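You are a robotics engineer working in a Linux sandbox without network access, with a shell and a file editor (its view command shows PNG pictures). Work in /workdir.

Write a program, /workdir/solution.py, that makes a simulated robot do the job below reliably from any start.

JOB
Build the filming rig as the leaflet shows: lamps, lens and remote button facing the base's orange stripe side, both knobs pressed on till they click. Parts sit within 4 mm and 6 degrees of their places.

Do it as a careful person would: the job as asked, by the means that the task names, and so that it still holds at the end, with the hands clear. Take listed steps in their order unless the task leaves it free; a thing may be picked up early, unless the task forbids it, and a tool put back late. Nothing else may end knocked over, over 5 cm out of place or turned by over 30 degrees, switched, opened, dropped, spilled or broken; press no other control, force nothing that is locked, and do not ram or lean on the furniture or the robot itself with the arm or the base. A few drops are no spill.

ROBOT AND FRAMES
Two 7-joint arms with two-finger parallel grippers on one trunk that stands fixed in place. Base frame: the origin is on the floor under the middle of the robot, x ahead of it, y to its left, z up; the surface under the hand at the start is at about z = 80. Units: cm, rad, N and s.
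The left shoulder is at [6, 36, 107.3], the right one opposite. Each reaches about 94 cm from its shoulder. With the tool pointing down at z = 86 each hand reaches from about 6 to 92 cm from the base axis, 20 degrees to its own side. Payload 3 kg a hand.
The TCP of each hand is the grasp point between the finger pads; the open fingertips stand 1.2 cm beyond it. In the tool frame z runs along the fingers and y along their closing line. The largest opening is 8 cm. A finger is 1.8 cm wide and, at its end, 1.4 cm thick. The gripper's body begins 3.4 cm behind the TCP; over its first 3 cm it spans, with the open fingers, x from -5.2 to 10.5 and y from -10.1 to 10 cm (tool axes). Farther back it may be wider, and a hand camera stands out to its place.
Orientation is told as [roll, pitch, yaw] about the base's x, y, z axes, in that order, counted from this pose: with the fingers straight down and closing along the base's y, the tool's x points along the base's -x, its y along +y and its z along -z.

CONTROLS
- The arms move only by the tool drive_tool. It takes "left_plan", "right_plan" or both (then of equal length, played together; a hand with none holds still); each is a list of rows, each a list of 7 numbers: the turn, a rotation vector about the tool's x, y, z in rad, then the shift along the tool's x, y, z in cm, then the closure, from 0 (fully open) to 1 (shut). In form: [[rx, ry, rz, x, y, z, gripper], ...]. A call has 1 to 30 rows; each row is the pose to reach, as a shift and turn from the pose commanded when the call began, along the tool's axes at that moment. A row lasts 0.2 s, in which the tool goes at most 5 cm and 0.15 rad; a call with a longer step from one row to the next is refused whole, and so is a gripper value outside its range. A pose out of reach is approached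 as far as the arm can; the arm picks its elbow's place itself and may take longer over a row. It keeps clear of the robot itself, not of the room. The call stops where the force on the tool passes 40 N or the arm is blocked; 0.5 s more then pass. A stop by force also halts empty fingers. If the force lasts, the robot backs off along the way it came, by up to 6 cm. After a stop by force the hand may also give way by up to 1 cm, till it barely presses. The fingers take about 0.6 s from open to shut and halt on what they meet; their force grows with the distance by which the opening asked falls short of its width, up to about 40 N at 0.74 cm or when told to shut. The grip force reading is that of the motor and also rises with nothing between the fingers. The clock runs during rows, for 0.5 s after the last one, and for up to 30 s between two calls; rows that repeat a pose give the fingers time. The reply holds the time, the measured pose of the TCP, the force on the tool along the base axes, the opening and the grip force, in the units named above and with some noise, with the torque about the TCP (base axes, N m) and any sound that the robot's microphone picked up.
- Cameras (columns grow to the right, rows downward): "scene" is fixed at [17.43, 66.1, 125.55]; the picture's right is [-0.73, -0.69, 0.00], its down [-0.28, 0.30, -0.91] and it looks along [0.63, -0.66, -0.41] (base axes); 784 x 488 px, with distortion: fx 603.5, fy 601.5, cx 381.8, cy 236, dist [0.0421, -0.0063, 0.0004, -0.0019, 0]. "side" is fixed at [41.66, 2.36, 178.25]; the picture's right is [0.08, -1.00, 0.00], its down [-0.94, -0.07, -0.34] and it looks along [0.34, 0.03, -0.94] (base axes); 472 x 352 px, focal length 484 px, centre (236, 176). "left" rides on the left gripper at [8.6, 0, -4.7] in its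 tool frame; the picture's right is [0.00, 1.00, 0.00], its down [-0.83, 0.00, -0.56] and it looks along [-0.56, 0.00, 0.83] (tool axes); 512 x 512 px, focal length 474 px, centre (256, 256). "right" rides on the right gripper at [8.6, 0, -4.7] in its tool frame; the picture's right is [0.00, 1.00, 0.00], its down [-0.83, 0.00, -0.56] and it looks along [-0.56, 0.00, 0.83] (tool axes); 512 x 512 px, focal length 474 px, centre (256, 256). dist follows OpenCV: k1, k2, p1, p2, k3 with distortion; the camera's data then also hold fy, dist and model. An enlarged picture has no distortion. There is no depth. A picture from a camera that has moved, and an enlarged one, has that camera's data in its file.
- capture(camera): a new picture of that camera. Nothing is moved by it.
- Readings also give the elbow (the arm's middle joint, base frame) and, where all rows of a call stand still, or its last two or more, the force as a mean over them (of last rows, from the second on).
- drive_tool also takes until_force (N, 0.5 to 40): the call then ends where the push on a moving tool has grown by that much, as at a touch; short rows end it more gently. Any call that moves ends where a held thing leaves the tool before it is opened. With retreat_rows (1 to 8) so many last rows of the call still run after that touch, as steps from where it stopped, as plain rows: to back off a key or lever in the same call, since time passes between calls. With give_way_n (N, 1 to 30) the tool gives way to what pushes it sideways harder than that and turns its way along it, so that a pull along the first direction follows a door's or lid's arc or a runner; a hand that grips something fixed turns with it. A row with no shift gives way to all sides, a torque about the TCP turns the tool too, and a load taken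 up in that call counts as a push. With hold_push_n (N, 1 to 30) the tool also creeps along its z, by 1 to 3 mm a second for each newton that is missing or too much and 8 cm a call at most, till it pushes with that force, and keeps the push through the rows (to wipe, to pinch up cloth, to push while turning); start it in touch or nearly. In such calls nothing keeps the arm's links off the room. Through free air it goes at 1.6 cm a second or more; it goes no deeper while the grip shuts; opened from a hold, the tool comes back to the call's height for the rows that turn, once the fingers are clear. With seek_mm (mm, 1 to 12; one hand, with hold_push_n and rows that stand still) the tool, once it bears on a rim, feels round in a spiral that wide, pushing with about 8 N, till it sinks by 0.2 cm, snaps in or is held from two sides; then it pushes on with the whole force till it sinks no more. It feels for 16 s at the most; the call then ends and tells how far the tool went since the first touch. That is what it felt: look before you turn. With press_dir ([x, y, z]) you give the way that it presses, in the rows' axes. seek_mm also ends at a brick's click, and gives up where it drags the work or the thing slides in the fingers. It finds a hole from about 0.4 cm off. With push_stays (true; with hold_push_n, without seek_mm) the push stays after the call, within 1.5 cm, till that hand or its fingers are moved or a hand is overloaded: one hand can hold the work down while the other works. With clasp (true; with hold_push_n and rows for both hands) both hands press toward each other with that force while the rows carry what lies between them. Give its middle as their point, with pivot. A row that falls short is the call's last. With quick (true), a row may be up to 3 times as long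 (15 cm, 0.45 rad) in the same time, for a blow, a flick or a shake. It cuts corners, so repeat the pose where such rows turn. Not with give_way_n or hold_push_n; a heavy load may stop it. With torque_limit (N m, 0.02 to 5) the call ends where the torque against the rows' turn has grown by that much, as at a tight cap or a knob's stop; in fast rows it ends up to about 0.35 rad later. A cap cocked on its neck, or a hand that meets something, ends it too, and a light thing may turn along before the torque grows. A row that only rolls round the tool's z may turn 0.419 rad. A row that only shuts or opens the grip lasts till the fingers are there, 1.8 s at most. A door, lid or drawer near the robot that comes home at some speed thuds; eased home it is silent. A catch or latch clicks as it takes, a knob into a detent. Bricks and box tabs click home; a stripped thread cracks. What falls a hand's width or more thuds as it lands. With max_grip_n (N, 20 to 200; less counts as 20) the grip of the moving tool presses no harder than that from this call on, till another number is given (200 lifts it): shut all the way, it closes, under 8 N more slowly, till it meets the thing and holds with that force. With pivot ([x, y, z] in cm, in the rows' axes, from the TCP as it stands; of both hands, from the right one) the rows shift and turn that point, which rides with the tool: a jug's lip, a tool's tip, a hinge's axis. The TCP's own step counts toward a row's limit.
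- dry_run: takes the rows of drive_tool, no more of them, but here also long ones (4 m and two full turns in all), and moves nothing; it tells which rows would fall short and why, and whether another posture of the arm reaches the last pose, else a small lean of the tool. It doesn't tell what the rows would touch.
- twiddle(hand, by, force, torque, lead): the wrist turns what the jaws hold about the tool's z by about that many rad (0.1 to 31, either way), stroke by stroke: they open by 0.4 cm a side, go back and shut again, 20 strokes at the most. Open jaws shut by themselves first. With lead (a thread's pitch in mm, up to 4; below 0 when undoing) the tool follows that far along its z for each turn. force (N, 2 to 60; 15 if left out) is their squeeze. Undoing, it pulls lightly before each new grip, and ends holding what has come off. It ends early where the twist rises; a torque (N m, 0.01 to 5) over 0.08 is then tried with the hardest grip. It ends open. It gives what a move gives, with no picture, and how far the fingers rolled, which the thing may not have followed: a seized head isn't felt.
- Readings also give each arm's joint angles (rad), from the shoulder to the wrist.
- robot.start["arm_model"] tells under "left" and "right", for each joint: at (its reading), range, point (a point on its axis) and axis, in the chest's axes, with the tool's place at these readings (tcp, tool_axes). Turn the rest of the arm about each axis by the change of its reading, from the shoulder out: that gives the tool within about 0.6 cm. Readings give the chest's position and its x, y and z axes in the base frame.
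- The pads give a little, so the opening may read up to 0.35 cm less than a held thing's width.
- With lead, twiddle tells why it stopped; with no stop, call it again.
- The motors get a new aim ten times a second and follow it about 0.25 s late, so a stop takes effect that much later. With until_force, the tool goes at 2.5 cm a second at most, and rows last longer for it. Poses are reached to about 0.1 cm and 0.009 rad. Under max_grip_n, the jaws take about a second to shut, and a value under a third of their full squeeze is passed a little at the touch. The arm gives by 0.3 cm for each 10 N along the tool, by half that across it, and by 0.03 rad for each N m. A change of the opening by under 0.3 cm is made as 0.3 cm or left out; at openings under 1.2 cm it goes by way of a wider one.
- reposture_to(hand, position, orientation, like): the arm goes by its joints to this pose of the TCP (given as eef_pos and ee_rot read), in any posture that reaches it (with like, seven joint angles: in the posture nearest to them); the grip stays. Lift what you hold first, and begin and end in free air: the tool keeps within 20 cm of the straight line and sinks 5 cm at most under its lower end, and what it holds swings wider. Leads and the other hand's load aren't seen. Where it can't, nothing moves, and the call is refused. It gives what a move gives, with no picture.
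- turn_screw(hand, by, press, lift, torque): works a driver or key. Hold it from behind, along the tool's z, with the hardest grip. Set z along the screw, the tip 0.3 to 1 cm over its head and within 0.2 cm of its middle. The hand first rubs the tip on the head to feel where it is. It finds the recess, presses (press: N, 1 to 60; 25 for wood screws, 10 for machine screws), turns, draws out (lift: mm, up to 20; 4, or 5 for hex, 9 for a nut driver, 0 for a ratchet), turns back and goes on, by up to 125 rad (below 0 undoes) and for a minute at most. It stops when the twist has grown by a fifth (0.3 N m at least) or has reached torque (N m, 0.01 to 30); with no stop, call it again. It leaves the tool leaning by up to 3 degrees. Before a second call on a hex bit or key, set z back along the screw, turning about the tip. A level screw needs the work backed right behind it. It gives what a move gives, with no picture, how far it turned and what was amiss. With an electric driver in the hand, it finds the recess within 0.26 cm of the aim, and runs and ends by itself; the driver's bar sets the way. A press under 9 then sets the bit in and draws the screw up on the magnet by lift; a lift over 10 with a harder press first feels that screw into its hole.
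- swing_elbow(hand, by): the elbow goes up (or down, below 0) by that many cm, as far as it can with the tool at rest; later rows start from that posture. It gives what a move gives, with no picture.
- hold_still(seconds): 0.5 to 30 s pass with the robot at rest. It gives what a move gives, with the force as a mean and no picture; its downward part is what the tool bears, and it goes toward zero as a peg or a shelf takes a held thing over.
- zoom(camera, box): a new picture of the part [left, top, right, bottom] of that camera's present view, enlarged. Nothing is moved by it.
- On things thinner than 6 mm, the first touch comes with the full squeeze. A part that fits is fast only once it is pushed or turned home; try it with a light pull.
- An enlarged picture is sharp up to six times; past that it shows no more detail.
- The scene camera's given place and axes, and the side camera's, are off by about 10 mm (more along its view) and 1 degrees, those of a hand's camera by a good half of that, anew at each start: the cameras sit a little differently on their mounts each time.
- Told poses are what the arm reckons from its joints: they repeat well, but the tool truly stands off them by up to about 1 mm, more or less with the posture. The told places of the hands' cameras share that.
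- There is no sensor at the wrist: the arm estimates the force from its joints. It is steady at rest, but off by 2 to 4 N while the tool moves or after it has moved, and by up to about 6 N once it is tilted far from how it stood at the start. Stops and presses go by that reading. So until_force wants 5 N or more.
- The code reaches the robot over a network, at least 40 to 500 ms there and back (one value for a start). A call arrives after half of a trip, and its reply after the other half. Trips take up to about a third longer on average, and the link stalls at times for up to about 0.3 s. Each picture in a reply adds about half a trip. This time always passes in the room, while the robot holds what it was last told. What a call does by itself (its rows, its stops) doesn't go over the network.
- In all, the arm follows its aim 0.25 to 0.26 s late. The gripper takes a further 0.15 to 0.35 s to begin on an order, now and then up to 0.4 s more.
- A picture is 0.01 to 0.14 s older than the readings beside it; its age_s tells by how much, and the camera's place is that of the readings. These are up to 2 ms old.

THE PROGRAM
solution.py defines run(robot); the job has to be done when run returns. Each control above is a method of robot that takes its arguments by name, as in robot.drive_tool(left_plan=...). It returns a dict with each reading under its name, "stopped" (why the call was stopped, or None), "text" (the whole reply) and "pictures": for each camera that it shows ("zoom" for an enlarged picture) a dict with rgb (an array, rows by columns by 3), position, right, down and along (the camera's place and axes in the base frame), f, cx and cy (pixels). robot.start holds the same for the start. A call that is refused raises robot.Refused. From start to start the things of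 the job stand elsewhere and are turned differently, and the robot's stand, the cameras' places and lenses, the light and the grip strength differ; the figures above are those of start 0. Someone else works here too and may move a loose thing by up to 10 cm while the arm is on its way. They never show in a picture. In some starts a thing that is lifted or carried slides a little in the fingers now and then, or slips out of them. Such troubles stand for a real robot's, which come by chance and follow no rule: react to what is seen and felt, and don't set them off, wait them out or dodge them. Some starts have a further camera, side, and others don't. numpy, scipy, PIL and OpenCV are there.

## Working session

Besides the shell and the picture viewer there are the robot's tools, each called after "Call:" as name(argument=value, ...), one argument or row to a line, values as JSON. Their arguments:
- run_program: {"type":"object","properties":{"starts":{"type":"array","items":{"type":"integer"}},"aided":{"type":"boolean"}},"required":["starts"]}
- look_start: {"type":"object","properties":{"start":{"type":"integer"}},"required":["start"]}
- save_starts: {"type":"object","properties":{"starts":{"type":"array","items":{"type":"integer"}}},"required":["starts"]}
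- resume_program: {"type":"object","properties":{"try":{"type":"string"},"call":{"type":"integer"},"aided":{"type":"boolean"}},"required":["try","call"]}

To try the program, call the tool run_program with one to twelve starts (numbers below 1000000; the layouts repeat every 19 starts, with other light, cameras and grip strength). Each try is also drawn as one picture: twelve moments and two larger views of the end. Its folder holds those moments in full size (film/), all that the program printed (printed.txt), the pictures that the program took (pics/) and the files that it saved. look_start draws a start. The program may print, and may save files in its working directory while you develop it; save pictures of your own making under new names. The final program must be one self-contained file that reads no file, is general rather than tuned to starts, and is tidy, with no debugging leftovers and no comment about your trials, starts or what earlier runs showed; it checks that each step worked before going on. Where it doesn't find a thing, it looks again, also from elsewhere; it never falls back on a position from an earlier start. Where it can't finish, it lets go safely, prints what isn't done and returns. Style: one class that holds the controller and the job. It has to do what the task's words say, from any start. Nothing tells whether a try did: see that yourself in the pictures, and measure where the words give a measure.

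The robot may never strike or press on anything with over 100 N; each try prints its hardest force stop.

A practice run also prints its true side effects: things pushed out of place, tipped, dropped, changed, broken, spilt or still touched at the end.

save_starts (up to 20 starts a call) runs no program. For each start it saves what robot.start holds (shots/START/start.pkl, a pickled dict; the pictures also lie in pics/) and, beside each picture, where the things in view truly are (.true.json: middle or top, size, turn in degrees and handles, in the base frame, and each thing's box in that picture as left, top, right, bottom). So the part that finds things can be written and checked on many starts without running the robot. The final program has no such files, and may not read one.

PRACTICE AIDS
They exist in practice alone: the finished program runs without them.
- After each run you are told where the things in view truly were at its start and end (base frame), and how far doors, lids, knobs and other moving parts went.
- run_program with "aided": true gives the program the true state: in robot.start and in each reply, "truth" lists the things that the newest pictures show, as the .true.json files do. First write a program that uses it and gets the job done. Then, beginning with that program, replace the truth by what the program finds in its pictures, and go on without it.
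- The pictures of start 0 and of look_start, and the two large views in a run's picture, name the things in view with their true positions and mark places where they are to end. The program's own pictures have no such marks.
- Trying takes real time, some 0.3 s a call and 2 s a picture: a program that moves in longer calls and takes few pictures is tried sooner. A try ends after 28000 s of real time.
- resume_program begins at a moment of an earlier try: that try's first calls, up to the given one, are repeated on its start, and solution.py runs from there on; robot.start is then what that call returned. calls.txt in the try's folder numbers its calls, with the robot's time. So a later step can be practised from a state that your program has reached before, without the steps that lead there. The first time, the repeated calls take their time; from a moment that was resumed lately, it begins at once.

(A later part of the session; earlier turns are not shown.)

```bash
cd /workdir; python3 - <<'E'
import json,glob,pickle
for s in range(19):
    T={}
    cams=[]
    for f in sorted(glob.glob(f'shots/{s}/pics/*.true.json')):
        cams.append(f.split('_')[-1][:-10])
        for t in json.load(open(f))['things']:
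            T[(t['name'],tuple(t['centre']))]=t
    st=pickle.load(open(f'shots/{s}/start.pkl','rb'))
    print('== start',s,cams,st['left_eef_pos'],st['right_eef_pos'],st['chest position'],st['chest axes'][0])
    for k in sorted(T):
        t=T[k]; print('  ',t['name'].ljust(22),t['centre'],t['size'],t['yaw'],t['tilt'],t['foot_top_z'],{a:b for a,b in t.items() if a not in('name','centre','size','yaw','tilt','foot_top_z','box')} or '')
E
```

```text
== start 0 ['left', 'right', 'scene', 'side'] [58.01, 36.89, 112.68] [58.57, -22.3, 111.81] [-0.01, 0.0, 107.31] [1.0, -0.0002, 0.0]
   battery pack           [57.2, -18.2, 80.8] [3.8, 1.6, 5.2] -93.0 90 [80.0, 81.6] 
   battery pack           [66.8, -25.0, 83.1] [3.8, 1.6, 5.2] -90.0 0 [80.5, 85.7] 
   blue filter            [75.5, -16.5, 84.8] [4.7, 0.3, 7.8] -90.0 4 [80.9, 88.7] 
   camera cradle          [86.8, 36.0, 82.2] [6.2, 3.6, 3.5] -90.0 0 [80.5, 84.0] 
   lamp head              [68.0, 34.0, 84.0] [5.6, 5.4, 7.0] -90.0 0 [80.5, 87.5] 
   lamp head              [78.0, 34.0, 84.0] [5.6, 5.4, 7.0] -90.0 0 [80.5, 87.5] 
   lamp knob              [59.5, 36.6, 81.0] [1.8, 1.7, 1.5] -54.0 20 [79.9, 82.1] 
   long post              [67.3, 25.5, 86.4] [1.6, 1.6, 11.0] -90.0 0 [80.9, 91.9] 
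   long post              [79.3, 25.5, 86.4] [1.6, 1.6, 11.0] -90.0 0 [80.9, 91.9] 
   microphone windshield  [83.8, -28.0, 82.6] [3.4, 3.4, 4.2] -90.0 0 [80.5, 84.7] 
   orange filter          [82.0, -16.5, 84.8] [4.7, 0.3, 7.8] -90.0 4 [80.9, 88.7] 
   pocket camera          [74.9, -28.0, 82.8] [5.4, 3.6, 4.6] -90.0 0 [80.5, 85.1] 
   rig base               [77.3, 5.0, 82.5] [30.0, 10.0, 4.0] -90.0 0 [80.5, 84.5] 
   short post             [73.3, 25.5, 84.4] [1.6, 1.6, 7.0] -90.0 0 [80.9, 87.9] 
   shutter remote         [68.8, -16.5, 83.5] [3.0, 1.2, 5.2] -90.0 0 [80.9, 86.1] 
   stick microphone       [85.3, 25.5, 84.5] [1.8, 1.8, 7.3] -90.0 0 [80.9, 88.2] 
== start 1 ['left', 'right', 'scene', 'side'] [60.83, 13.81, 107.35] [54.26, -35.2, 107.22] [-0.02, 0.01, 107.3] [1.0, -0.0002, 0.0]
   battery pack           [56.8, -46.0, 83.1] [3.8, 1.6, 5.2] -90.0 0 [80.5, 85.7] 
   battery pack           [56.8, -40.0, 83.1] [3.8, 1.6, 5.2] -90.0 0 [80.5, 85.7] 
   blue filter            [65.5, -31.5, 84.8] [4.7, 0.3, 7.8] -90.0 4 [80.9, 88.7] 
   camera cradle          [76.8, 21.0, 82.2] [6.2, 3.6, 3.5] -90.0 0 [80.5, 84.0] 
   lamp head              [58.0, 19.0, 84.0] [5.6, 5.4, 7.0] -90.0 0 [80.5, 87.5] 
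   lamp head              [68.0, 19.0, 84.0] [5.6, 5.4, 7.0] -90.0 0 [80.5, 87.5] 
   lamp knob              [49.6, 21.2, 81.0] [1.8, 1.7, 1.5] 81.0 21 [80.0, 82.1] 
   long post              [57.3, 10.5, 86.4] [1.6, 1.6, 11.0] -90.0 0 [80.9, 91.9] 
   long post              [69.3, 10.5, 86.4] [1.6, 1.6, 11.0] -90.0 0 [80.9, 91.9] 
   microphone windshield  [73.8, -43.0, 82.6] [3.4, 3.4, 4.2] -90.0 0 [80.5, 84.7] 
   orange filter          [72.0, -31.5, 84.8] [4.7, 0.3, 7.8] -90.0 4 [80.9, 88.7] 
   pocket camera          [64.9, -43.0, 82.8] [5.4, 3.6, 4.6] -90.0 0 [80.5, 85.1] 
   rig base               [67.3, -10.0, 82.5] [30.0, 10.0, 4.0] -90.0 0 [80.5, 84.5] 
   short post             [63.3, 10.5, 84.4] [1.6, 1.6, 7.0] -90.0 0 [80.9, 87.9] 
   shutter remote         [58.8, -31.5, 83.5] [3.0, 1.2, 5.2] -90.0 0 [80.9, 86.1] 
   stick microphone       [75.3, 10.5, 84.5] [1.8, 1.8, 7.3] -90.0 0 [80.9, 88.2] 
== start 2 ['left', 'right', 'scene', 'side'] [57.65, 32.89, 114.18] [51.09, -13.07, 107.46] [-0.0, -0.01, 107.28] [1.0, -0.0002, 0.0]
   battery pack           [55.9, -19.9, 82.6] [3.8, 1.6, 5.2] 52.0 0 [80.0, 85.2] 
   battery pack           [66.8, -31.0, 83.1] [3.8, 1.6, 5.2] -90.0 0 [80.5, 85.7] 
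   blue filter            [75.5, -16.5, 84.8] [4.7, 0.3, 7.8] -90.0 4 [80.9, 88.7] 
   camera cradle          [86.8, 36.0, 82.2] [6.2, 3.6, 3.5] -90.0 0 [80.5, 84.0] 
   lamp head              [53.5, 16.5, 83.5] [5.6, 5.4, 7.0] -77.0 0 [80.0, 87.0] 
   lamp head              [78.0, 34.0, 84.0] [5.6, 5.4, 7.0] -90.0 0 [80.5, 87.5] 
   lamp knob              [67.3, 41.0, 81.2] [1.8, 1.7, 1.5] -90.0 0 [80.5, 82.0] 
   long post              [67.3, 25.5, 86.4] [1.6, 1.6, 11.0] -90.0 0 [80.9, 91.9] 
   long post              [79.3, 25.5, 86.4] [1.6, 1.6, 11.0] -90.0 0 [80.9, 91.9] 
   microphone windshield  [83.8, -28.0, 82.6] [3.4, 3.4, 4.2] -90.0 0 [80.5, 84.7] 
   orange filter          [82.0, -16.5, 84.8] [4.7, 0.3, 7.8] -90.0 4 [80.9, 88.7] 
   pocket camera          [74.9, -28.0, 82.8] [5.4, 3.6, 4.6] -90.0 0 [80.5, 85.1] 
   rig base               [77.3, 5.0, 82.5] [30.0, 10.0, 4.0] -90.0 0 [80.5, 84.5] 
   short post             [73.3, 25.5, 84.4] [1.6, 1.6, 7.0] -90.0 0 [80.9, 87.9] 
   shutter remote         [68.8, -16.5, 83.5] [3.0, 1.2, 5.2] -90.0 0 [80.9, 86.1] 
   stick microphone       [85.3, 25.5, 84.5] [1.8, 1.8, 7.3] -90.0 0 [80.9, 88.2] 
== start 3 ['left', 'right', 'scene', 'side'] [49.43, 32.74, 114.03] [54.06, -18.36, 108.53] [0.0, 0.0, 107.31] [1.0, -0.0002, 0.0]
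   battery pack           [56.8, -31.0, 83.1] [3.8, 1.6, 5.2] -90.0 0 [80.5, 85.7] 
   battery pack           [56.8, -25.0, 83.1] [3.8, 1.6, 5.2] -90.0 0 [80.5, 85.7] 
   blue filter            [65.5, -16.5, 84.8] [4.7, 0.3, 7.8] -90.0 4 [80.9, 88.7] 
   camera cradle          [76.8, 36.0, 82.2] [6.2, 3.6, 3.5] -90.0 0 [80.5, 84.0] 
   lamp head              [58.0, 34.0, 84.0] [5.6, 5.4, 7.0] -90.0 0 [80.5, 87.5] 
   lamp head              [68.0, 34.0, 84.0] [5.6, 5.4, 7.0] -90.0 0 [80.5, 87.5] 
   lamp knob              [57.3, 41.0, 81.2] [1.8, 1.7, 1.5] -90.0 0 [80.5, 82.0] 
   long post              [57.3, 25.5, 86.4] [1.6, 1.6, 11.0] -90.0 0 [80.9, 91.9] 
   long post              [69.3, 25.5, 86.4] [1.6, 1.6, 11.0] -90.0 0 [80.9, 91.9] 
   microphone windshield  [73.8, -28.0, 82.6] [3.4, 3.4, 4.2] -90.0 0 [80.5, 84.7] 
   orange filter          [72.0, -16.5, 84.8] [4.7, 0.3, 7.8] -90.0 4 [80.9, 88.7] 
   pocket camera          [64.9, -28.0, 82.8] [5.4, 3.6, 4.6] -90.0 0 [80.5, 85.1] 
   rig base               [67.3, 5.0, 82.5] [30.0, 10.0, 4.0] -90.0 0 [80.5, 84.5] 
   short post             [63.3, 25.5, 84.4] [1.6, 1.6, 7.0] -90.0 0 [80.9, 87.9] 
   shutter remote         [58.8, -16.5, 83.5] [3.0, 1.2, 5.2] -90.0 0 [80.9, 86.1] 
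   stick microphone       [75.3, 25.5, 84.5] [1.8, 1.8, 7.3] -90.0 0 [80.9, 88.2] 
== start 4 ['left', 'right', 'scene', 'side'] [48.44, 24.17, 115.02] [61.52, -21.94, 111.8] [0.0, 0.01, 107.29] [1.0, -0.0002, 0.0]
   battery pack           [51.3, -13.9, 82.6] [3.8, 1.6, 5.2] 162.0 0 [80.0, 85.2] 
   battery pack           [51.7, -22.6, 80.8] [3.8, 1.6, 5.2] 131.0 90 [80.0, 81.6] 
   blue filter            [70.5, -16.5, 84.8] [4.7, 0.3, 7.8] -90.0 4 [80.9, 88.7] 
   camera cradle          [81.8, 36.0, 82.2] [6.2, 3.6, 3.5] -90.0 0 [80.5, 84.0] 
   lamp head              [63.0, 34.0, 84.0] [5.6, 5.4, 7.0] -90.0 0 [80.5, 87.5] 
   lamp head              [73.0, 34.0, 84.0] [5.6, 5.4, 7.0] -90.0 0 [80.5, 87.5] 
   lamp knob              [62.3, 41.0, 81.2] [1.8, 1.7, 1.5] -90.0 0 [80.5, 82.0] 
   long post              [62.3, 25.5, 86.4] [1.6, 1.6, 11.0] -90.0 0 [80.9, 91.9] 
   long post              [74.3, 25.5, 86.4] [1.6, 1.6, 11.0] -90.0 0 [80.9, 91.9] 
   microphone windshield  [78.8, -28.0, 82.6] [3.4, 3.4, 4.2] -90.0 0 [80.5, 84.7] 
   orange filter          [77.0, -16.5, 84.8] [4.7, 0.3, 7.8] -90.0 4 [80.9, 88.7] 
   pocket camera          [69.9, -28.0, 82.8] [5.4, 3.6, 4.6] -90.0 0 [80.5, 85.1] 
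   rig base               [72.3, 5.0, 82.5] [30.0, 10.0, 4.0] -90.0 0 [80.5, 84.5] 
   short post             [68.3, 25.5, 84.4] [1.6, 1.6, 7.0] -90.0 0 [80.9, 87.9] 
   shutter remote         [63.8, -16.5, 83.5] [3.0, 1.2, 5.2] -90.0 0 [80.9, 86.1] 
   stick microphone       [80.3, 25.5, 84.5] [1.8, 1.8, 7.3] -90.0 0 [80.9, 88.2] 
== start 5 ['left', 'right', 'scene', 'side'] [54.15, 22.36, 111.89] [62.37, -24.41, 115.06] [0.01, 0.0, 107.29] [1.0, -0.0002, 0.0]
   battery pack           [49.6, -32.6, 82.6] [3.8, 1.6, 5.2] 6.0 0 [80.0, 85.2] 
   battery pack           [61.8, -41.0, 83.1] [3.8, 1.6, 5.2] -90.0 0 [80.5, 85.7] 
   blue filter            [70.5, -26.5, 84.8] [4.7, 0.3, 7.8] -90.0 4 [80.9, 88.7] 
   camera cradle          [81.8, 26.0, 82.2] [6.2, 3.6, 3.5] -90.0 0 [80.5, 84.0] 
   lamp head              [63.0, 24.0, 84.0] [5.6, 5.4, 7.0] -90.0 0 [80.5, 87.5] 
   lamp head              [73.0, 24.0, 84.0] [5.6, 5.4, 7.0] -90.0 0 [80.5, 87.5] 
   lamp knob              [62.3, 31.0, 81.2] [1.8, 1.7, 1.5] -90.0 0 [80.5, 82.0] 
   long post              [62.3, 15.5, 86.4] [1.6, 1.6, 11.0] -90.0 0 [80.9, 91.9] 
   long post              [74.3, 15.5, 86.4] [1.6, 1.6, 11.0] -90.0 0 [80.9, 91.9] 
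   microphone windshield  [78.8, -38.0, 82.6] [3.4, 3.4, 4.2] -90.0 0 [80.5, 84.7] 
   orange filter          [77.0, -26.5, 84.8] [4.7, 0.3, 7.8] -90.0 4 [80.9, 88.7] 
   pocket camera          [69.9, -38.0, 82.8] [5.4, 3.6, 4.6] -90.0 0 [80.5, 85.1] 
   rig base               [72.3, -5.0, 82.5] [30.0, 10.0, 4.0] -90.0 0 [80.5, 84.5] 
   short post             [68.3, 15.5, 84.4] [1.6, 1.6, 7.0] -90.0 0 [80.9, 87.9] 
   shutter remote         [63.8, -26.5, 83.5] [3.0, 1.2, 5.2] -90.0 0 [80.9, 86.1] 
   stick microphone       [80.3, 15.5, 84.5] [1.8, 1.8, 7.3] -90.0 0 [80.9, 88.2] 
== start 6 ['left', 'right', 'scene', 'side'] [61.83, 16.3, 107.15] [48.59, -26.43, 108.01] [0.01, -0.01, 107.3] [1.0, -0.0002, 0.0]
   battery pack           [45.3, -41.1, 82.6] [3.8, 1.6, 5.2] 26.0 0 [80.0, 85.2] 
   battery pack           [56.8, -51.0, 83.1] [3.8, 1.6, 5.2] -90.0 0 [80.5, 85.7] 
   blue filter            [65.5, -36.5, 84.8] [4.7, 0.3, 7.8] -90.0 4 [80.9, 88.7] 
   camera cradle          [76.8, 16.0, 82.2] [6.2, 3.6, 3.5] -90.0 0 [80.5, 84.0] 
   lamp head              [58.0, 14.0, 84.0] [5.6, 5.4, 7.0] -90.0 0 [80.5, 87.5] 
   lamp head              [68.0, 14.0, 84.0] [5.6, 5.4, 7.0] -90.0 0 [80.5, 87.5] 
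   lamp knob              [57.3, 21.0, 81.2] [1.8, 1.7, 1.5] -90.0 0 [80.5, 82.0] 
   long post              [57.3, 5.5, 86.4] [1.6, 1.6, 11.0] -90.0 0 [80.9, 91.9] 
   long post              [69.3, 5.5, 86.4] [1.6, 1.6, 11.0] -90.0 0 [80.9, 91.9] 
   microphone windshield  [73.8, -48.0, 82.6] [3.4, 3.4, 4.2] -90.0 0 [80.5, 84.7] 
   orange filter          [72.0, -36.5, 84.8] [4.7, 0.3, 7.8] -90.0 4 [80.9, 88.7] 
   pocket camera          [64.9, -48.0, 82.8] [5.4, 3.6, 4.6] -90.0 0 [80.5, 85.1] 
   rig base               [67.3, -15.0, 82.5] [30.0, 10.0, 4.0] -90.0 0 [80.5, 84.5] 
   short post             [63.3, 5.5, 84.4] [1.6, 1.6, 7.0] -90.0 0 [80.9, 87.9] 
   shutter remote         [58.8, -36.5, 83.5] [3.0, 1.2, 5.2] -90.0 0 [80.9, 86.1] 
   stick microphone       [75.3, 5.5, 84.5] [1.8, 1.8, 7.3] -90.0 0 [80.9, 88.2] 
== start 7 ['left', 'right', 'scene', 'side'] [55.6, 20.14, 106.27] [50.99, -32.42, 107.37] [0.0, 0.01, 107.31] [1.0, -0.0002, 0.0]
   battery pack           [36.6, -32.7, 82.6] [3.8, 1.6, 5.2] -55.0 0 [80.0, 85.2] 
   battery pack           [56.8, -46.0, 83.1] [3.8, 1.6, 5.2] -90.0 0 [80.5, 85.7] 
   blue filter            [65.5, -31.5, 84.8] [4.7, 0.3, 7.8] -90.0 4 [80.9, 88.7] 
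   camera cradle          [76.8, 21.0, 82.2] [6.2, 3.6, 3.5] -90.0 0 [80.5, 84.0] 
   lamp head              [44.8, 3.7, 83.5] [5.6, 5.4, 7.0] 134.0 0 [80.0, 87.0] 
   lamp head              [68.0, 19.0, 84.0] [5.6, 5.4, 7.0] -90.0 0 [80.5, 87.5] 
   lamp knob              [57.3, 26.0, 81.2] [1.8, 1.7, 1.5] -90.0 0 [80.5, 82.0] 
   long post              [57.3, 10.5, 86.4] [1.6, 1.6, 11.0] -90.0 0 [80.9, 91.9] 
   long post              [69.3, 10.5, 86.4] [1.6, 1.6, 11.0] -90.0 0 [80.9, 91.9] 
   microphone windshield  [73.8, -43.0, 82.6] [3.4, 3.4, 4.2] -90.0 0 [80.5, 84.7] 
   orange filter          [72.0, -31.5, 84.8] [4.7, 0.3, 7.8] -90.0 4 [80.9, 88.7] 
   pocket camera          [64.9, -43.0, 82.8] [5.4, 3.6, 4.6] -90.0 0 [80.5, 85.1] 
   rig base               [67.3, -10.0, 82.5] [30.0, 10.0, 4.0] -90.0 0 [80.5, 84.5] 
   short post             [63.3, 10.5, 84.4] [1.6, 1.6, 7.0] -90.0 0 [80.9, 87.9] 
   shutter remote         [58.8, -31.5, 83.5] [3.0, 1.2, 5.2] -90.0 0 [80.9, 86.1] 
   stick microphone       [75.3, 10.5, 84.5] [1.8, 1.8, 7.3] -90.0 0 [80.9, 88.2] 
== start 8 ['left', 'right', 'scene', 'side'] [45.2, 33.39, 114.21] [60.82, -17.76, 111.26] [0.0, -0.0, 107.3] [1.0, -0.0002, 0.0]
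   battery pack           [47.6, -16.2, 82.6] [3.8, 1.6, 5.2] -90.0 0 [80.0, 85.2] 
   battery pack           [56.8, -31.0, 83.1] [3.8, 1.6, 5.2] -90.0 0 [80.5, 85.7] 
   blue filter            [65.5, -16.5, 84.8] [4.7, 0.3, 7.8] -90.0 4 [80.9, 88.7] 
   camera cradle          [76.8, 36.0, 82.2] [6.2, 3.6, 3.5] -90.0 0 [80.5, 84.0] 
   lamp head              [58.0, 34.0, 84.0] [5.6, 5.4, 7.0] -90.0 0 [80.5, 87.5] 
   lamp head              [68.0, 34.0, 84.0] [5.6, 5.4, 7.0] -90.0 0 [80.5, 87.5] 
   lamp knob              [57.3, 41.0, 81.2] [1.8, 1.7, 1.5] -90.0 0 [80.5, 82.0] 
   long post              [57.3, 25.5, 86.4] [1.6, 1.6, 11.0] -90.0 0 [80.9, 91.9] 
   long post              [69.3, 25.5, 86.4] [1.6, 1.6, 11.0] -90.0 0 [80.9, 91.9] 
   microphone windshield  [73.8, -28.0, 82.6] [3.4, 3.4, 4.2] -90.0 0 [80.5, 84.7] 
   orange filter          [72.0, -16.5, 84.8] [4.7, 0.3, 7.8] -90.0 4 [80.9, 88.7] 
   pocket camera          [64.9, -28.0, 82.8] [5.4, 3.6, 4.6] -90.0 0 [80.5, 85.1] 
   rig base               [67.3, 5.0, 82.5] [30.0, 10.0, 4.0] -90.0 0 [80.5, 84.5] 
   short post             [63.3, 25.5, 84.4] [1.6, 1.6, 7.0] -90.0 0 [80.9, 87.9] 
   shutter remote         [58.8, -16.5, 83.5] [3.0, 1.2, 5.2] -90.0 0 [80.9, 86.1] 
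   stick microphone       [75.3, 25.5, 84.5] [1.8, 1.8, 7.3] -90.0 0 [80.9, 88.2] 
== start 9 ['left', 'right', 'scene', 'side'] [54.33, 14.97, 110.01] [48.8, -29.6, 114.59] [-0.02, 0.0, 107.3] [1.0, 0.0, 0.0]
   battery pack           [43.7, -35.3, 82.6] [3.8, 1.6, 5.2] 163.0 0 [80.0, 85.2] 
   battery pack           [56.8, -46.0, 83.1] [3.8, 1.6, 5.2] -90.0 0 [80.5, 85.7] 
   blue filter            [65.5, -31.5, 84.8] [4.7, 0.3, 7.8] -90.0 4 [80.9, 88.7] 
   camera cradle          [76.8, 21.0, 82.2] [6.2, 3.6, 3.5] -90.0 0 [80.5, 84.0] 
   lamp head              [58.0, 19.0, 84.0] [5.6, 5.4, 7.0] -90.0 0 [80.5, 87.5] 
   lamp head              [68.0, 19.0, 84.0] [5.6, 5.4, 7.0] -90.0 0 [80.5, 87.5] 
   lamp knob              [57.3, 26.0, 81.2] [1.8, 1.7, 1.5] -90.0 0 [80.5, 82.0] 
   long post              [57.3, 10.5, 86.4] [1.6, 1.6, 11.0] -90.0 0 [80.9, 91.9] 
   long post              [69.3, 10.5, 86.4] [1.6, 1.6, 11.0] -90.0 0 [80.9, 91.9] 
   microphone windshield  [73.8, -43.0, 82.6] [3.4, 3.4, 4.2] -90.0 0 [80.5, 84.7] 
   orange filter          [72.0, -31.5, 84.8] [4.7, 0.3, 7.8] -90.0 4 [80.9, 88.7] 
   pocket camera          [64.9, -43.0, 82.8] [5.4, 3.6, 4.6] -90.0 0 [80.5, 85.1] 
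   rig base               [67.3, -10.0, 82.5] [30.0, 10.0, 4.0] -90.0 0 [80.5, 84.5] 
   short post             [63.3, 10.5, 84.4] [1.6, 1.6, 7.0] -90.0 0 [80.9, 87.9] 
   shutter remote         [58.8, -31.5, 83.5] [3.0, 1.2, 5.2] -90.0 0 [80.9, 86.1] 
   stick microphone       [75.3, 10.5, 84.5] [1.8, 1.8, 7.3] -90.0 0 [80.9, 88.2] 
== start 10 ['left', 'right', 'scene', 'side'] [47.32, 21.19, 107.92] [52.51, -16.47, 105.04] [0.01, 0.01, 107.32] [1.0, -0.0002, 0.0]
   battery pack           [61.8, -41.0, 83.1] [3.8, 1.6, 5.2] -90.0 0 [80.5, 85.7] 
   battery pack           [61.8, -35.0, 83.1] [3.8, 1.6, 5.2] -90.0 0 [80.5, 85.7] 
   blue filter            [70.5, -26.5, 84.8] [4.7, 0.3, 7.8] -90.0 4 [80.9, 88.7] 
   camera cradle          [81.8, 26.0, 82.2] [6.2, 3.6, 3.5] -90.0 0 [80.5, 84.0] 
   lamp head              [63.0, 24.0, 84.0] [5.6, 5.4, 7.0] -90.0 0 [80.5, 87.5] 
   lamp head              [73.0, 24.0, 84.0] [5.6, 5.4, 7.0] -90.0 0 [80.5, 87.5] 
   lamp knob              [62.3, 31.0, 81.2] [1.8, 1.7, 1.5] -90.0 0 [80.5, 82.0] 
   long post              [62.3, 15.5, 86.4] [1.6, 1.6, 11.0] -90.0 0 [80.9, 91.9] 
   long post              [74.3, 15.5, 86.4] [1.6, 1.6, 11.0] -90.0 0 [80.9, 91.9] 
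   microphone windshield  [78.8, -38.0, 82.6] [3.4, 3.4, 4.2] -90.0 0 [80.5, 84.7] 
   orange filter          [77.0, -26.5, 84.8] [4.7, 0.3, 7.8] -90.0 4 [80.9, 88.7] 
   pocket camera          [69.9, -38.0, 82.8] [5.4, 3.6, 4.6] -90.0 0 [80.5, 85.1] 
   rig base               [72.3, -5.0, 82.5] [30.0, 10.0, 4.0] -90.0 0 [80.5, 84.5] 
   short post             [68.3, 15.5, 84.4] [1.6, 1.6, 7.0] -90.0 0 [80.9, 87.9] 
   shutter remote         [63.8, -26.5, 83.5] [3.0, 1.2, 5.2] -90.0 0 [80.9, 86.1] 
   stick microphone       [80.3, 15.5, 84.5] [1.8, 1.8, 7.3] -90.0 0 [80.9, 88.2] 
== start 11 ['left', 'right', 'scene', 'side'] [58.88, 33.15, 110.66] [50.81, -17.94, 110.47] [0.0, 0.0, 107.29] [1.0, -0.0002, 0.0]
   battery pack           [48.9, -20.4, 82.6] [3.8, 1.6, 5.2] 178.0 0 [80.0, 85.2] 
   battery pack           [52.2, -28.9, 80.8] [3.8, 1.6, 5.2] 140.0 90 [80.0, 81.6] 
   blue filter            [70.5, -16.5, 84.8] [4.7, 0.3, 7.8] -90.0 4 [80.9, 88.7] 
   camera cradle          [81.8, 36.0, 82.2] [6.2, 3.6, 3.5] -90.0 0 [80.5, 84.0] 
   lamp head              [63.0, 34.0, 84.0] [5.6, 5.4, 7.0] -90.0 0 [80.5, 87.5] 
   lamp head              [73.0, 34.0, 84.0] [5.6, 5.4, 7.0] -90.0 0 [80.5, 87.5] 
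   lamp knob              [62.3, 41.0, 81.2] [1.8, 1.7, 1.5] -90.0 0 [80.5, 82.0] 
   long post              [62.3, 25.5, 86.4] [1.6, 1.6, 11.0] -90.0 0 [80.9, 91.9] 
   long post              [74.3, 25.5, 86.4] [1.6, 1.6, 11.0] -90.0 0 [80.9, 91.9] 
   microphone windshield  [78.8, -28.0, 82.6] [3.4, 3.4, 4.2] -90.0 0 [80.5, 84.7] 
   orange filter          [77.0, -16.5, 84.8] [4.7, 0.3, 7.8] -90.0 4 [80.9, 88.7] 
   pocket camera          [69.9, -28.0, 82.8] [5.4, 3.6, 4.6] -90.0 0 [80.5, 85.1] 
   rig base               [72.3, 5.0, 82.5] [30.0, 10.0, 4.0] -90.0 0 [80.5, 84.5] 
   short post             [68.3, 25.5, 84.4] [1.6, 1.6, 7.0] -90.0 0 [80.9, 87.9] 
   shutter remote         [63.8, -16.5, 83.5] [3.0, 1.2, 5.2] -90.0 0 [80.9, 86.1] 
   stick microphone       [80.3, 25.5, 84.5] [1.8, 1.8, 7.3] -90.0 0 [80.9, 88.2] 
== start 12 ['left', 'right', 'scene', 'side'] [62.92, 28.3, 111.47] [54.93, -30.55, 113.57] [-0.01, 0.01, 107.3] [1.0, 0.0, 0.0]
   battery pack           [46.2, -38.6, 82.6] [3.8, 1.6, 5.2] 82.0 0 [80.0, 85.2] 
   battery pack           [56.8, -40.0, 83.1] [3.8, 1.6, 5.2] -90.0 0 [80.5, 85.7] 
   blue filter            [65.5, -31.5, 84.8] [4.7, 0.3, 7.8] -90.0 4 [80.9, 88.7] 
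   camera cradle          [76.8, 21.0, 82.2] [6.2, 3.6, 3.5] -90.0 0 [80.5, 84.0] 
   lamp head              [44.5, 3.5, 83.5] [5.6, 5.4, 7.0] 126.0 0 [80.0, 87.0] 
   lamp head              [68.0, 19.0, 84.0] [5.6, 5.4, 7.0] -90.0 0 [80.5, 87.5] 
   lamp knob              [57.3, 26.0, 81.2] [1.8, 1.7, 1.5] -90.0 0 [80.5, 82.0] 
   long post              [57.3, 10.5, 86.4] [1.6, 1.6, 11.0] -90.0 0 [80.9, 91.9] 
   long post              [69.3, 10.5, 86.4] [1.6, 1.6, 11.0] -90.0 0 [80.9, 91.9] 
   microphone windshield  [73.8, -43.0, 82.6] [3.4, 3.4, 4.2] -90.0 0 [80.5, 84.7] 
   orange filter          [72.0, -31.5, 84.8] [4.7, 0.3, 7.8] -90.0 4 [80.9, 88.7] 
   pocket camera          [64.9, -43.0, 82.8] [5.4, 3.6, 4.6] -90.0 0 [80.5, 85.1] 
   rig base               [67.3, -10.0, 82.5] [30.0, 10.0, 4.0] -90.0 0 [80.5, 84.5] 
   short post             [63.3, 10.5, 84.4] [1.6, 1.6, 7.0] -90.0 0 [80.9, 87.9] 
   shutter remote         [58.8, -31.5, 83.5] [3.0, 1.2, 5.2] -90.0 0 [80.9, 86.1] 
   stick microphone       [75.3, 10.5, 84.5] [1.8, 1.8, 7.3] -90.0 0 [80.9, 88.2] 
== start 13 ['left', 'right', 'scene', 'side'] [62.38, 28.79, 110.25] [52.77, -11.18, 114.49] [-0.0, 0.01, 107.31] [1.0, -0.0002, 0.0]
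   battery pack           [66.8, -31.0, 83.1] [3.8, 1.6, 5.2] -90.0 0 [80.5, 85.7] 
   battery pack           [66.8, -25.0, 83.1] [3.8, 1.6, 5.2] -90.0 0 [80.5, 85.7] 
   blue filter            [75.5, -16.5, 84.8] [4.7, 0.3, 7.8] -90.0 4 [80.9, 88.7] 
   camera cradle          [86.8, 36.0, 82.2] [6.2, 3.6, 3.5] -90.0 0 [80.5, 84.0] 
   lamp head              [68.0, 34.0, 84.0] [5.6, 5.4, 7.0] -90.0 0 [80.5, 87.5] 
   lamp head              [78.0, 34.0, 84.0] [5.6, 5.4, 7.0] -90.0 0 [80.5, 87.5] 
   lamp knob              [67.3, 41.0, 81.2] [1.8, 1.7, 1.5] -90.0 0 [80.5, 82.0] 
   long post              [67.3, 25.5, 86.4] [1.6, 1.6, 11.0] -90.0 0 [80.9, 91.9] 
   long post              [79.3, 25.5, 86.4] [1.6, 1.6, 11.0] -90.0 0 [80.9, 91.9] 
   microphone windshield  [83.8, -28.0, 82.6] [3.4, 3.4, 4.2] -90.0 0 [80.5, 84.7] 
   orange filter          [82.0, -16.5, 84.8] [4.7, 0.3, 7.8] -90.0 4 [80.9, 88.7] 
   pocket camera          [74.9, -28.0, 82.8] [5.4, 3.6, 4.6] -90.0 0 [80.5, 85.1] 
   rig base               [77.3, 5.0, 82.5] [30.0, 10.0, 4.0] -90.0 0 [80.5, 84.5] 
   short post             [73.3, 25.5, 84.4] [1.6, 1.6, 7.0] -90.0 0 [80.9, 87.9] 
   shutter remote         [68.8, -16.5, 83.5] [3.0, 1.2, 5.2] -90.0 0 [80.9, 86.1] 
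   stick microphone       [85.3, 25.5, 84.5] [1.8, 1.8, 7.3] -90.0 0 [80.9, 88.2] 
== start 14 ['left', 'right', 'scene', 'side'] [51.51, 22.63, 105.44] [60.4, -19.27, 105.47] [-0.0, -0.0, 107.3] [1.0, -0.0002, 0.0]
   battery pack           [50.6, -28.4, 82.6] [3.8, 1.6, 5.2] -73.0 0 [80.0, 85.2] 
   battery pack           [61.8, -30.0, 83.1] [3.8, 1.6, 5.2] -90.0 0 [80.5, 85.7] 
   blue filter            [70.5, -21.5, 84.8] [4.7, 0.3, 7.8] -90.0 4 [80.9, 88.7] 
   camera cradle          [81.8, 31.0, 82.2] [6.2, 3.6, 3.5] -90.0 0 [80.5, 84.0] 
   lamp head              [63.0, 29.0, 84.0] [5.6, 5.4, 7.0] -90.0 0 [80.5, 87.5] 
   lamp head              [73.0, 29.0, 84.0] [5.6, 5.4, 7.0] -90.0 0 [80.5, 87.5] 
   lamp knob              [62.3, 36.0, 81.2] [1.8, 1.7, 1.5] -90.0 0 [80.5, 82.0] 
   long post              [62.3, 20.5, 86.4] [1.6, 1.6, 11.0] -90.0 0 [80.9, 91.9] 
   long post              [74.3, 20.5, 86.4] [1.6, 1.6, 11.0] -90.0 0 [80.9, 91.9] 
   microphone windshield  [78.8, -33.0, 82.6] [3.4, 3.4, 4.2] -90.0 0 [80.5, 84.7] 
   orange filter          [77.0, -21.5, 84.8] [4.7, 0.3, 7.8] -90.0 4 [80.9, 88.7] 
   pocket camera          [69.9, -33.0, 82.8] [5.4, 3.6, 4.6] -90.0 0 [80.5, 85.1] 
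   rig base               [72.3, 0.0, 82.5] [30.0, 10.0, 4.0] -90.0 0 [80.5, 84.5] 
   short post             [68.3, 20.5, 84.4] [1.6, 1.6, 7.0] -90.0 0 [80.9, 87.9] 
   shutter remote         [63.8, -21.5, 83.5] [3.0, 1.2, 5.2] -90.0 0 [80.9, 86.1] 
   stick microphone       [80.3, 20.5, 84.5] [1.8, 1.8, 7.3] -90.0 0 [80.9, 88.2] 
== start 15 ['left', 'right', 'scene', 'side'] [55.59, 27.44, 113.35] [49.22, -22.98, 112.0] [0.02, 0.0, 107.31] [1.0, -0.0002, 0.0]
   battery pack           [42.3, -26.1, 82.6] [3.8, 1.6, 5.2] -97.0 0 [80.0, 85.2] 
   battery pack           [56.8, -35.0, 83.1] [3.8, 1.6, 5.2] -90.0 0 [80.5, 85.7] 
   blue filter            [65.5, -26.5, 84.8] [4.7, 0.3, 7.8] -90.0 4 [80.9, 88.7] 
   camera cradle          [76.8, 26.0, 82.2] [6.2, 3.6, 3.5] -90.0 0 [80.5, 84.0] 
   lamp head              [58.0, 24.0, 84.0] [5.6, 5.4, 7.0] -90.0 0 [80.5, 87.5] 
   lamp head              [68.0, 24.0, 84.0] [5.6, 5.4, 7.0] -90.0 0 [80.5, 87.5] 
   lamp knob              [49.4, 30.8, 81.0] [1.8, 1.7, 1.5] 88.0 19 [80.0, 82.0] 
   long post              [57.3, 15.5, 86.4] [1.6, 1.6, 11.0] -90.0 0 [80.9, 91.9] 
   long post              [69.3, 15.5, 86.4] [1.6, 1.6, 11.0] -90.0 0 [80.9, 91.9] 
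   microphone windshield  [73.8, -38.0, 82.6] [3.4, 3.4, 4.2] -90.0 0 [80.5, 84.7] 
   orange filter          [72.0, -26.5, 84.8] [4.7, 0.3, 7.8] -90.0 4 [80.9, 88.7] 
   pocket camera          [64.9, -38.0, 82.8] [5.4, 3.6, 4.6] -90.0 0 [80.5, 85.1] 
   rig base               [67.3, -5.0, 82.5] [30.0, 10.0, 4.0] -90.0 0 [80.5, 84.5] 
   short post             [63.3, 15.5, 84.4] [1.6, 1.6, 7.0] -90.0 0 [80.9, 87.9] 
   shutter remote         [58.8, -26.5, 83.5] [3.0, 1.2, 5.2] -90.0 0 [80.9, 86.1] 
   stick microphone       [75.3, 15.5, 84.5] [1.8, 1.8, 7.3] -90.0 0 [80.9, 88.2] 
== start 16 ['left', 'right', 'scene', 'side'] [45.09, 26.27, 110.3] [57.56, -18.38, 108.87] [-0.03, -0.01, 107.32] [1.0, -0.0002, 0.0]
   battery pack           [54.4, -29.8, 82.6] [3.8, 1.6, 5.2] 164.0 0 [80.0, 85.2] 
   battery pack           [66.8, -30.0, 83.1] [3.8, 1.6, 5.2] -90.0 0 [80.5, 85.7] 
   blue filter            [75.5, -21.5, 84.8] [4.7, 0.3, 7.8] -90.0 4 [80.9, 88.7] 
   camera cradle          [86.8, 31.0, 82.2] [6.2, 3.6, 3.5] -90.0 0 [80.5, 84.0] 
   lamp head              [68.0, 29.0, 84.0] [5.6, 5.4, 7.0] -90.0 0 [80.5, 87.5] 
   lamp head              [78.0, 29.0, 84.0] [5.6, 5.4, 7.0] -90.0 0 [80.5, 87.5] 
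   lamp knob              [67.3, 36.0, 81.2] [1.8, 1.7, 1.5] -90.0 0 [80.5, 82.0] 
   long post              [67.3, 20.5, 86.4] [1.6, 1.6, 11.0] -90.0 0 [80.9, 91.9] 
   long post              [79.3, 20.5, 86.4] [1.6, 1.6, 11.0] -90.0 0 [80.9, 91.9] 
   microphone windshield  [83.8, -33.0, 82.6] [3.4, 3.4, 4.2] -90.0 0 [80.5, 84.7] 
   orange filter          [82.0, -21.5, 84.8] [4.7, 0.3, 7.8] -90.0 4 [80.9, 88.7] 
   pocket camera          [74.9, -33.0, 82.8] [5.4, 3.6, 4.6] -90.0 0 [80.5, 85.1] 
   rig base               [77.3, 0.0, 82.5] [30.0, 10.0, 4.0] -90.0 0 [80.5, 84.5] 
   short post             [73.3, 20.5, 84.4] [1.6, 1.6, 7.0] -90.0 0 [80.9, 87.9] 
   shutter remote         [68.8, -21.5, 83.5] [3.0, 1.2, 5.2] -90.0 0 [80.9, 86.1] 
   stick microphone       [85.3, 20.5, 84.5] [1.8, 1.8, 7.3] -90.0 0 [80.9, 88.2] 
== start 17 ['left', 'right', 'scene', 'side'] [49.23, 25.06, 112.31] [56.81, -18.0, 111.44] [0.01, 0.0, 107.31] [1.0, 0.0, 0.0]
   battery pack           [53.8, -34.1, 82.6] [3.8, 1.6, 5.2] 151.0 0 [80.0, 85.2] 
   battery pack           [57.3, -25.2, 82.6] [3.8, 1.6, 5.2] -33.0 0 [80.0, 85.2] 
   blue filter            [75.5, -26.5, 84.8] [4.7, 0.3, 7.8] -90.0 4 [80.9, 88.7] 
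   camera cradle          [86.8, 26.0, 82.2] [6.2, 3.6, 3.5] -90.0 0 [80.5, 84.0] 
   lamp head              [68.0, 24.0, 84.0] [5.6, 5.4, 7.0] -90.0 0 [80.5, 87.5] 
   lamp head              [78.0, 24.0, 84.0] [5.6, 5.4, 7.0] -90.0 0 [80.5, 87.5] 
   lamp knob              [67.3, 31.0, 81.2] [1.8, 1.7, 1.5] -90.0 0 [80.5, 82.0] 
   long post              [67.3, 15.5, 86.4] [1.6, 1.6, 11.0] -90.0 0 [80.9, 91.9] 
   long post              [79.3, 15.5, 86.4] [1.6, 1.6, 11.0] -90.0 0 [80.9, 91.9] 
   microphone windshield  [83.8, -38.0, 82.6] [3.4, 3.4, 4.2] -90.0 0 [80.5, 84.7] 
   orange filter          [82.0, -26.5, 84.8] [4.7, 0.3, 7.8] -90.0 4 [80.9, 88.7] 
   pocket camera          [74.9, -38.0, 82.8] [5.4, 3.6, 4.6] -90.0 0 [80.5, 85.1] 
   rig base               [77.3, -5.0, 82.5] [30.0, 10.0, 4.0] -90.0 0 [80.5, 84.5] 
   short post             [73.3, 15.5, 84.4] [1.6, 1.6, 7.0] -90.0 0 [80.9, 87.9] 
   shutter remote         [68.8, -26.5, 83.5] [3.0, 1.2, 5.2] -90.0 0 [80.9, 86.1] 
   stick microphone       [85.3, 15.5, 84.5] [1.8, 1.8, 7.3] -90.0 0 [80.9, 88.2] 
== start 18 ['left', 'right', 'scene', 'side'] [58.28, 23.58, 113.99] [57.85, -25.66, 114.17] [0.01, -0.01, 107.3] [1.0, -0.0002, 0.0]
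   battery pack           [40.5, -21.5, 82.6] [3.8, 1.6, 5.2] 16.0 0 [80.0, 85.2] 
   battery pack           [56.8, -30.0, 83.1] [3.8, 1.6, 5.2] -90.0 0 [80.5, 85.7] 
   blue filter            [65.5, -21.5, 84.8] [4.7, 0.3, 7.8] -90.0 4 [80.9, 88.7] 
   camera cradle          [76.8, 31.0, 82.2] [6.2, 3.6, 3.5] -90.0 0 [80.5, 84.0] 
   lamp head              [58.0, 29.0, 84.0] [5.6, 5.4, 7.0] -90.0 0 [80.5, 87.5] 
   lamp head              [68.0, 29.0, 84.0] [5.6, 5.4, 7.0] -90.0 0 [80.5, 87.5] 
   lamp knob              [48.6, 36.9, 80.9] [1.8, 1.7, 1.5] 82.0 90 [80.0, 81.7] 
   long post              [57.3, 20.5, 86.4] [1.6, 1.6, 11.0] -90.0 0 [80.9, 91.9] 
   long post              [69.3, 20.5, 86.4] [1.6, 1.6, 11.0] -90.0 0 [80.9, 91.9] 
   microphone windshield  [73.8, -33.0, 82.6] [3.4, 3.4, 4.2] -90.0 0 [80.5, 84.7] 
   orange filter          [72.0, -21.5, 84.8] [4.7, 0.3, 7.8] -90.0 4 [80.9, 88.7] 
   pocket camera          [64.9, -33.0, 82.8] [5.4, 3.6, 4.6] -90.0 0 [80.5, 85.1] 
   rig base               [67.3, 0.0, 82.5] [30.0, 10.0, 4.0] -90.0 0 [80.5, 84.5] 
   short post             [63.3, 20.5, 84.4] [1.6, 1.6, 7.0] -90.0 0 [80.9, 87.9] 
   shutter remote         [58.8, -21.5, 83.5] [3.0, 1.2, 5.2] -90.0 0 [80.9, 86.1] 
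   stick microphone       [75.3, 20.5, 84.5] [1.8, 1.8, 7.3] -90.0 0 [80.9, 88.2] 
```

```bash
cd /workdir; cat > solution.py <<'E'
import numpy as np, os
from PIL import Image
def run(robot):
    print(os.getcwd(), [m for m in dir(robot) if not m.startswith('_')])
    def sv(r,n):
        for c,p in r['pictures'].items():
            print(n,c,p['rgb'].shape,{k:v for k,v in p.items() if k!='rgb'})
    r=robot.zoom(camera='side',box=[140,0,370,130]); sv(r,'a')
    r=robot.zoom(camera='side',box=[140,0,260,90]); sv(r,'a')
    r=robot.zoom(camera='side',box=[250,0,370,90]); sv(r,'a')
    r=robot.zoom(camera='side',box=[140,40,260,130]); sv(r,'a')
    r=robot.zoom(camera='side',box=[250,40,370,130]); sv(r,'a')
    r=robot.zoom(camera='scene',box=[120,70,400,270]); sv(r,'a')
    r=robot.zoom(camera='scene',box=[120,210,350,430]); sv(r,'a')
    r=robot.zoom(camera='scene',box=[400,160,600,290]); sv(r,'a')
    r=robot.zoom(camera='side',box=[160,130,330,230]); sv(r,'a')
    print(r['text'])
    r=robot.drive_tool(left_plan=[[0,0,0,0,0,-2,0]]); sv(r,'b')
    print(r['text'])
    print({k:v for k,v in r.items() if k not in('pictures','text')})
E
```

```text
(no output)
```

Call:
run_program(
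  starts=[0],
  aided=true,
)

```text
start 0: the program ran to its end; ended at 2 s after 10 calls; force stops 0; side effects: none; picture: runs/002_start0/film.png
truly, at the start (base frame, cm): rig base middle [77.3, 5.0, 82.5], turned -90.0 degrees; long post middle [67.3, 25.5, 86.4], turned -90.0 degrees; long post middle [79.3, 25.5, 86.4], turned -90.0 degrees; short post middle [73.3, 25.5, 84.4], turned -90.0 degrees; lamp head middle [68.0, 34.0, 84.0], turned -90.0 degrees; battery pack middle [66.8, -25.0, 83.1], turned -90.0 degrees; orange filter middle [82.0, -16.5, 84.8], turned -90.0 degrees; lamp head middle [78.0, 34.0, 84.0], turned -90.0 degrees; battery pack middle [57.2, -18.2, 80.8], turned -93.0 degrees; blue filter middle [75.5, -16.5, 84.8], turned -90.0 degrees; camera cradle middle [86.8, 36.0, 82.2], turned -90.0 degrees; pocket camera middle [74.9, -28.0, 82.8], turned -90.0 degrees; stick microphone middle [85.3, 25.5, 84.5], turned -90.0 degrees; microphone windshield middle [83.8, -28.0, 82.6], turned -90.0 degrees; shutter remote middle [68.8, -16.5, 83.5], turned -90.0 degrees; lamp knob middle [59.5, 36.6, 81.0], turned -54.0 degrees
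truly, at the end (base frame, cm): rig base middle [77.3, 5.0, 82.5], turned -90.0 degrees; long post middle [67.3, 25.5, 86.4], turned -90.0 degrees; long post middle [79.3, 25.5, 86.4], turned -90.0 degrees; short post middle [73.3, 25.5, 84.4], turned -90.0 degrees; lamp head middle [68.0, 34.0, 84.0], turned -90.0 degrees; battery pack middle [66.8, -25.0, 83.1], turned -90.0 degrees; orange filter middle [82.0, -16.5, 84.8], turned -90.0 degrees; lamp head middle [78.0, 34.0, 84.0], turned -90.0 degrees; battery pack middle [57.2, -18.2, 80.8], turned -93.0 degrees; blue filter middle [75.5, -16.5, 84.8], turned -90.0 degrees; camera cradle middle [86.8, 36.0, 82.2], turned -90.0 degrees; pocket camera middle [74.9, -28.0, 82.8], turned -90.0 degrees; stick microphone middle [85.3, 25.5, 84.5], turned -90.0 degrees; microphone windshield middle [83.8, -28.0, 82.6], turned -90.0 degrees; shutter remote middle [68.8, -16.5, 83.5], turned -90.0 degrees; lamp knob middle [59.5, 36.6, 81.0], turned -54.0 degrees
ip_width': 8.02, 'right_gripper_force': 0.0, 'right_joint angles': [0.171, -0.045, 0.082, 1.998, 0.003, 1.187, 0.251], 'right_elbow': [12.62, -34.2, 139.2], "left joints allow a turn about the tool's z of": [3.665, -2.094], 'chest position': [-0.0, 0.0, 107.31], 'chest axes': [[1.0, 0.0, -0.0001], [0.0, 1.0, 0.0], [0.0001, 0.0, 1.0]], 'truth': [{'name': 'rig base', 'centre': [77.3, 5.0, 82.5], 'size': [30.0, 10.0, 4.0], 'yaw': -90.0, 'tilt': 0, 'foot_top_z': [80.5, 84.5]}, {'name': 'long post', 'centre': [67.3, 25.5, 86.4], 'size': [1.6, 1.6, 11.0], 'yaw': -90.0, 'tilt': 0, 'foot_top_z': [80.9, 91.9]}, {'name': 'long post', 'centre': [79.3, 25.5, 86.4], 'size': [1.6, 1.6, 11.0], 'yaw': -90.0, 'tilt': 0, 'foot_top_z': [80.9, 91.9]}, {'name': 'short post', 'centre':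 [73.3, 25.5, 84.4], 'size': [1.6, 1.6, 7.0], 'yaw': -90.0, 'tilt': 0, 'foot_top_z': [80.9, 87.9]}, {'name': 'lamp head', 'centre': [68.0, 34.0, 84.0], 'size': [5.6, 5.4, 7.0], 'yaw': -90.0, 'tilt': 0, 'foot_top_z': [80.5, 87.5]}, {'name': 'battery pack', 'centre': [66.8, -25.0, 83.1], 'size': [3.8, 1.6, 5.2], 'yaw': -90.0, 'tilt': 0, 'foot_top_z': [80.5, 85.7]}, {'name': 'orange filter', 'centre': [82.0, -16.5, 84.8], 'size': [4.7, 0.3, 7.8], 'yaw': -90.0, 'tilt': 4, 'foot_top_z': [80.9, 88.7]}, {'name': 'lamp head', 'centre': [78.0, 34.0, 84.0], 'size': [5.6, 5.4, 7.0], 'yaw': -90.0, 'tilt': 0, 'foot_top_z': [80.5, 87.5]}, {'name': 'battery pack', 'centre': [57.2, -18.2, 80.8], 'size': [3.8, 1.6, 5.2], 'yaw': -93.0, 'tilt': 90, 'foot_top_z': [80.0, 81.6]}, {'name': 'blue filter', 'centre': [75.5, -16.5, 84.8], 'size': [4.7, 0.3, 7.8], 'yaw': -90.0, 'tilt': 4, 'foot_top_z': [80.9, 88.7]}, {'name': 'camera cradle', 'centre': [86.8, 36.0, 82.2], 'size': [6.2, 3.6, 3.5], 'yaw': -90.0, 'tilt': 0, 'foot_top_z': [80.5, 84.0]}, {'name': 'pocket camera', 'centre': [74.9, -28.0, 82.8], 'size': [5.4, 3.6, 4.6], 'yaw': -90.0, 'tilt': 0, 'foot_top_z': [80.5, 85.1]}, {'name': 'stick microphone', 'centre': [85.3, 25.5, 84.5], 'size': [1.8, 1.8, 7.3], 'yaw': -90.0, 'tilt': 0, 'foot_top_z': [80.9, 88.2]}, {'name': 'microphone windshield', 'centre': [83.8, -28.0, 82.6], 'size': [3.4, 3.4, 4.2], 'yaw': -90.0, 'tilt': 0, 'foot_top_z': [80.5, 84.7]}, {'name': 'shutter remote', 'centre': [68.8, -16.5, 83.5], 'size': [3.0, 1.2, 5.2], 'yaw': -90.0, 'tilt': 0, 'foot_top_z': [80.9, 86.1]}, {'name': 'lamp knob', 'centre': [59.5, 36.6, 81.0], 'size': [1.8, 1.7, 1.5], 'yaw': -54.0, 'tilt': 20, 'foot_top_z': [79.9, 82.1]}]}
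```

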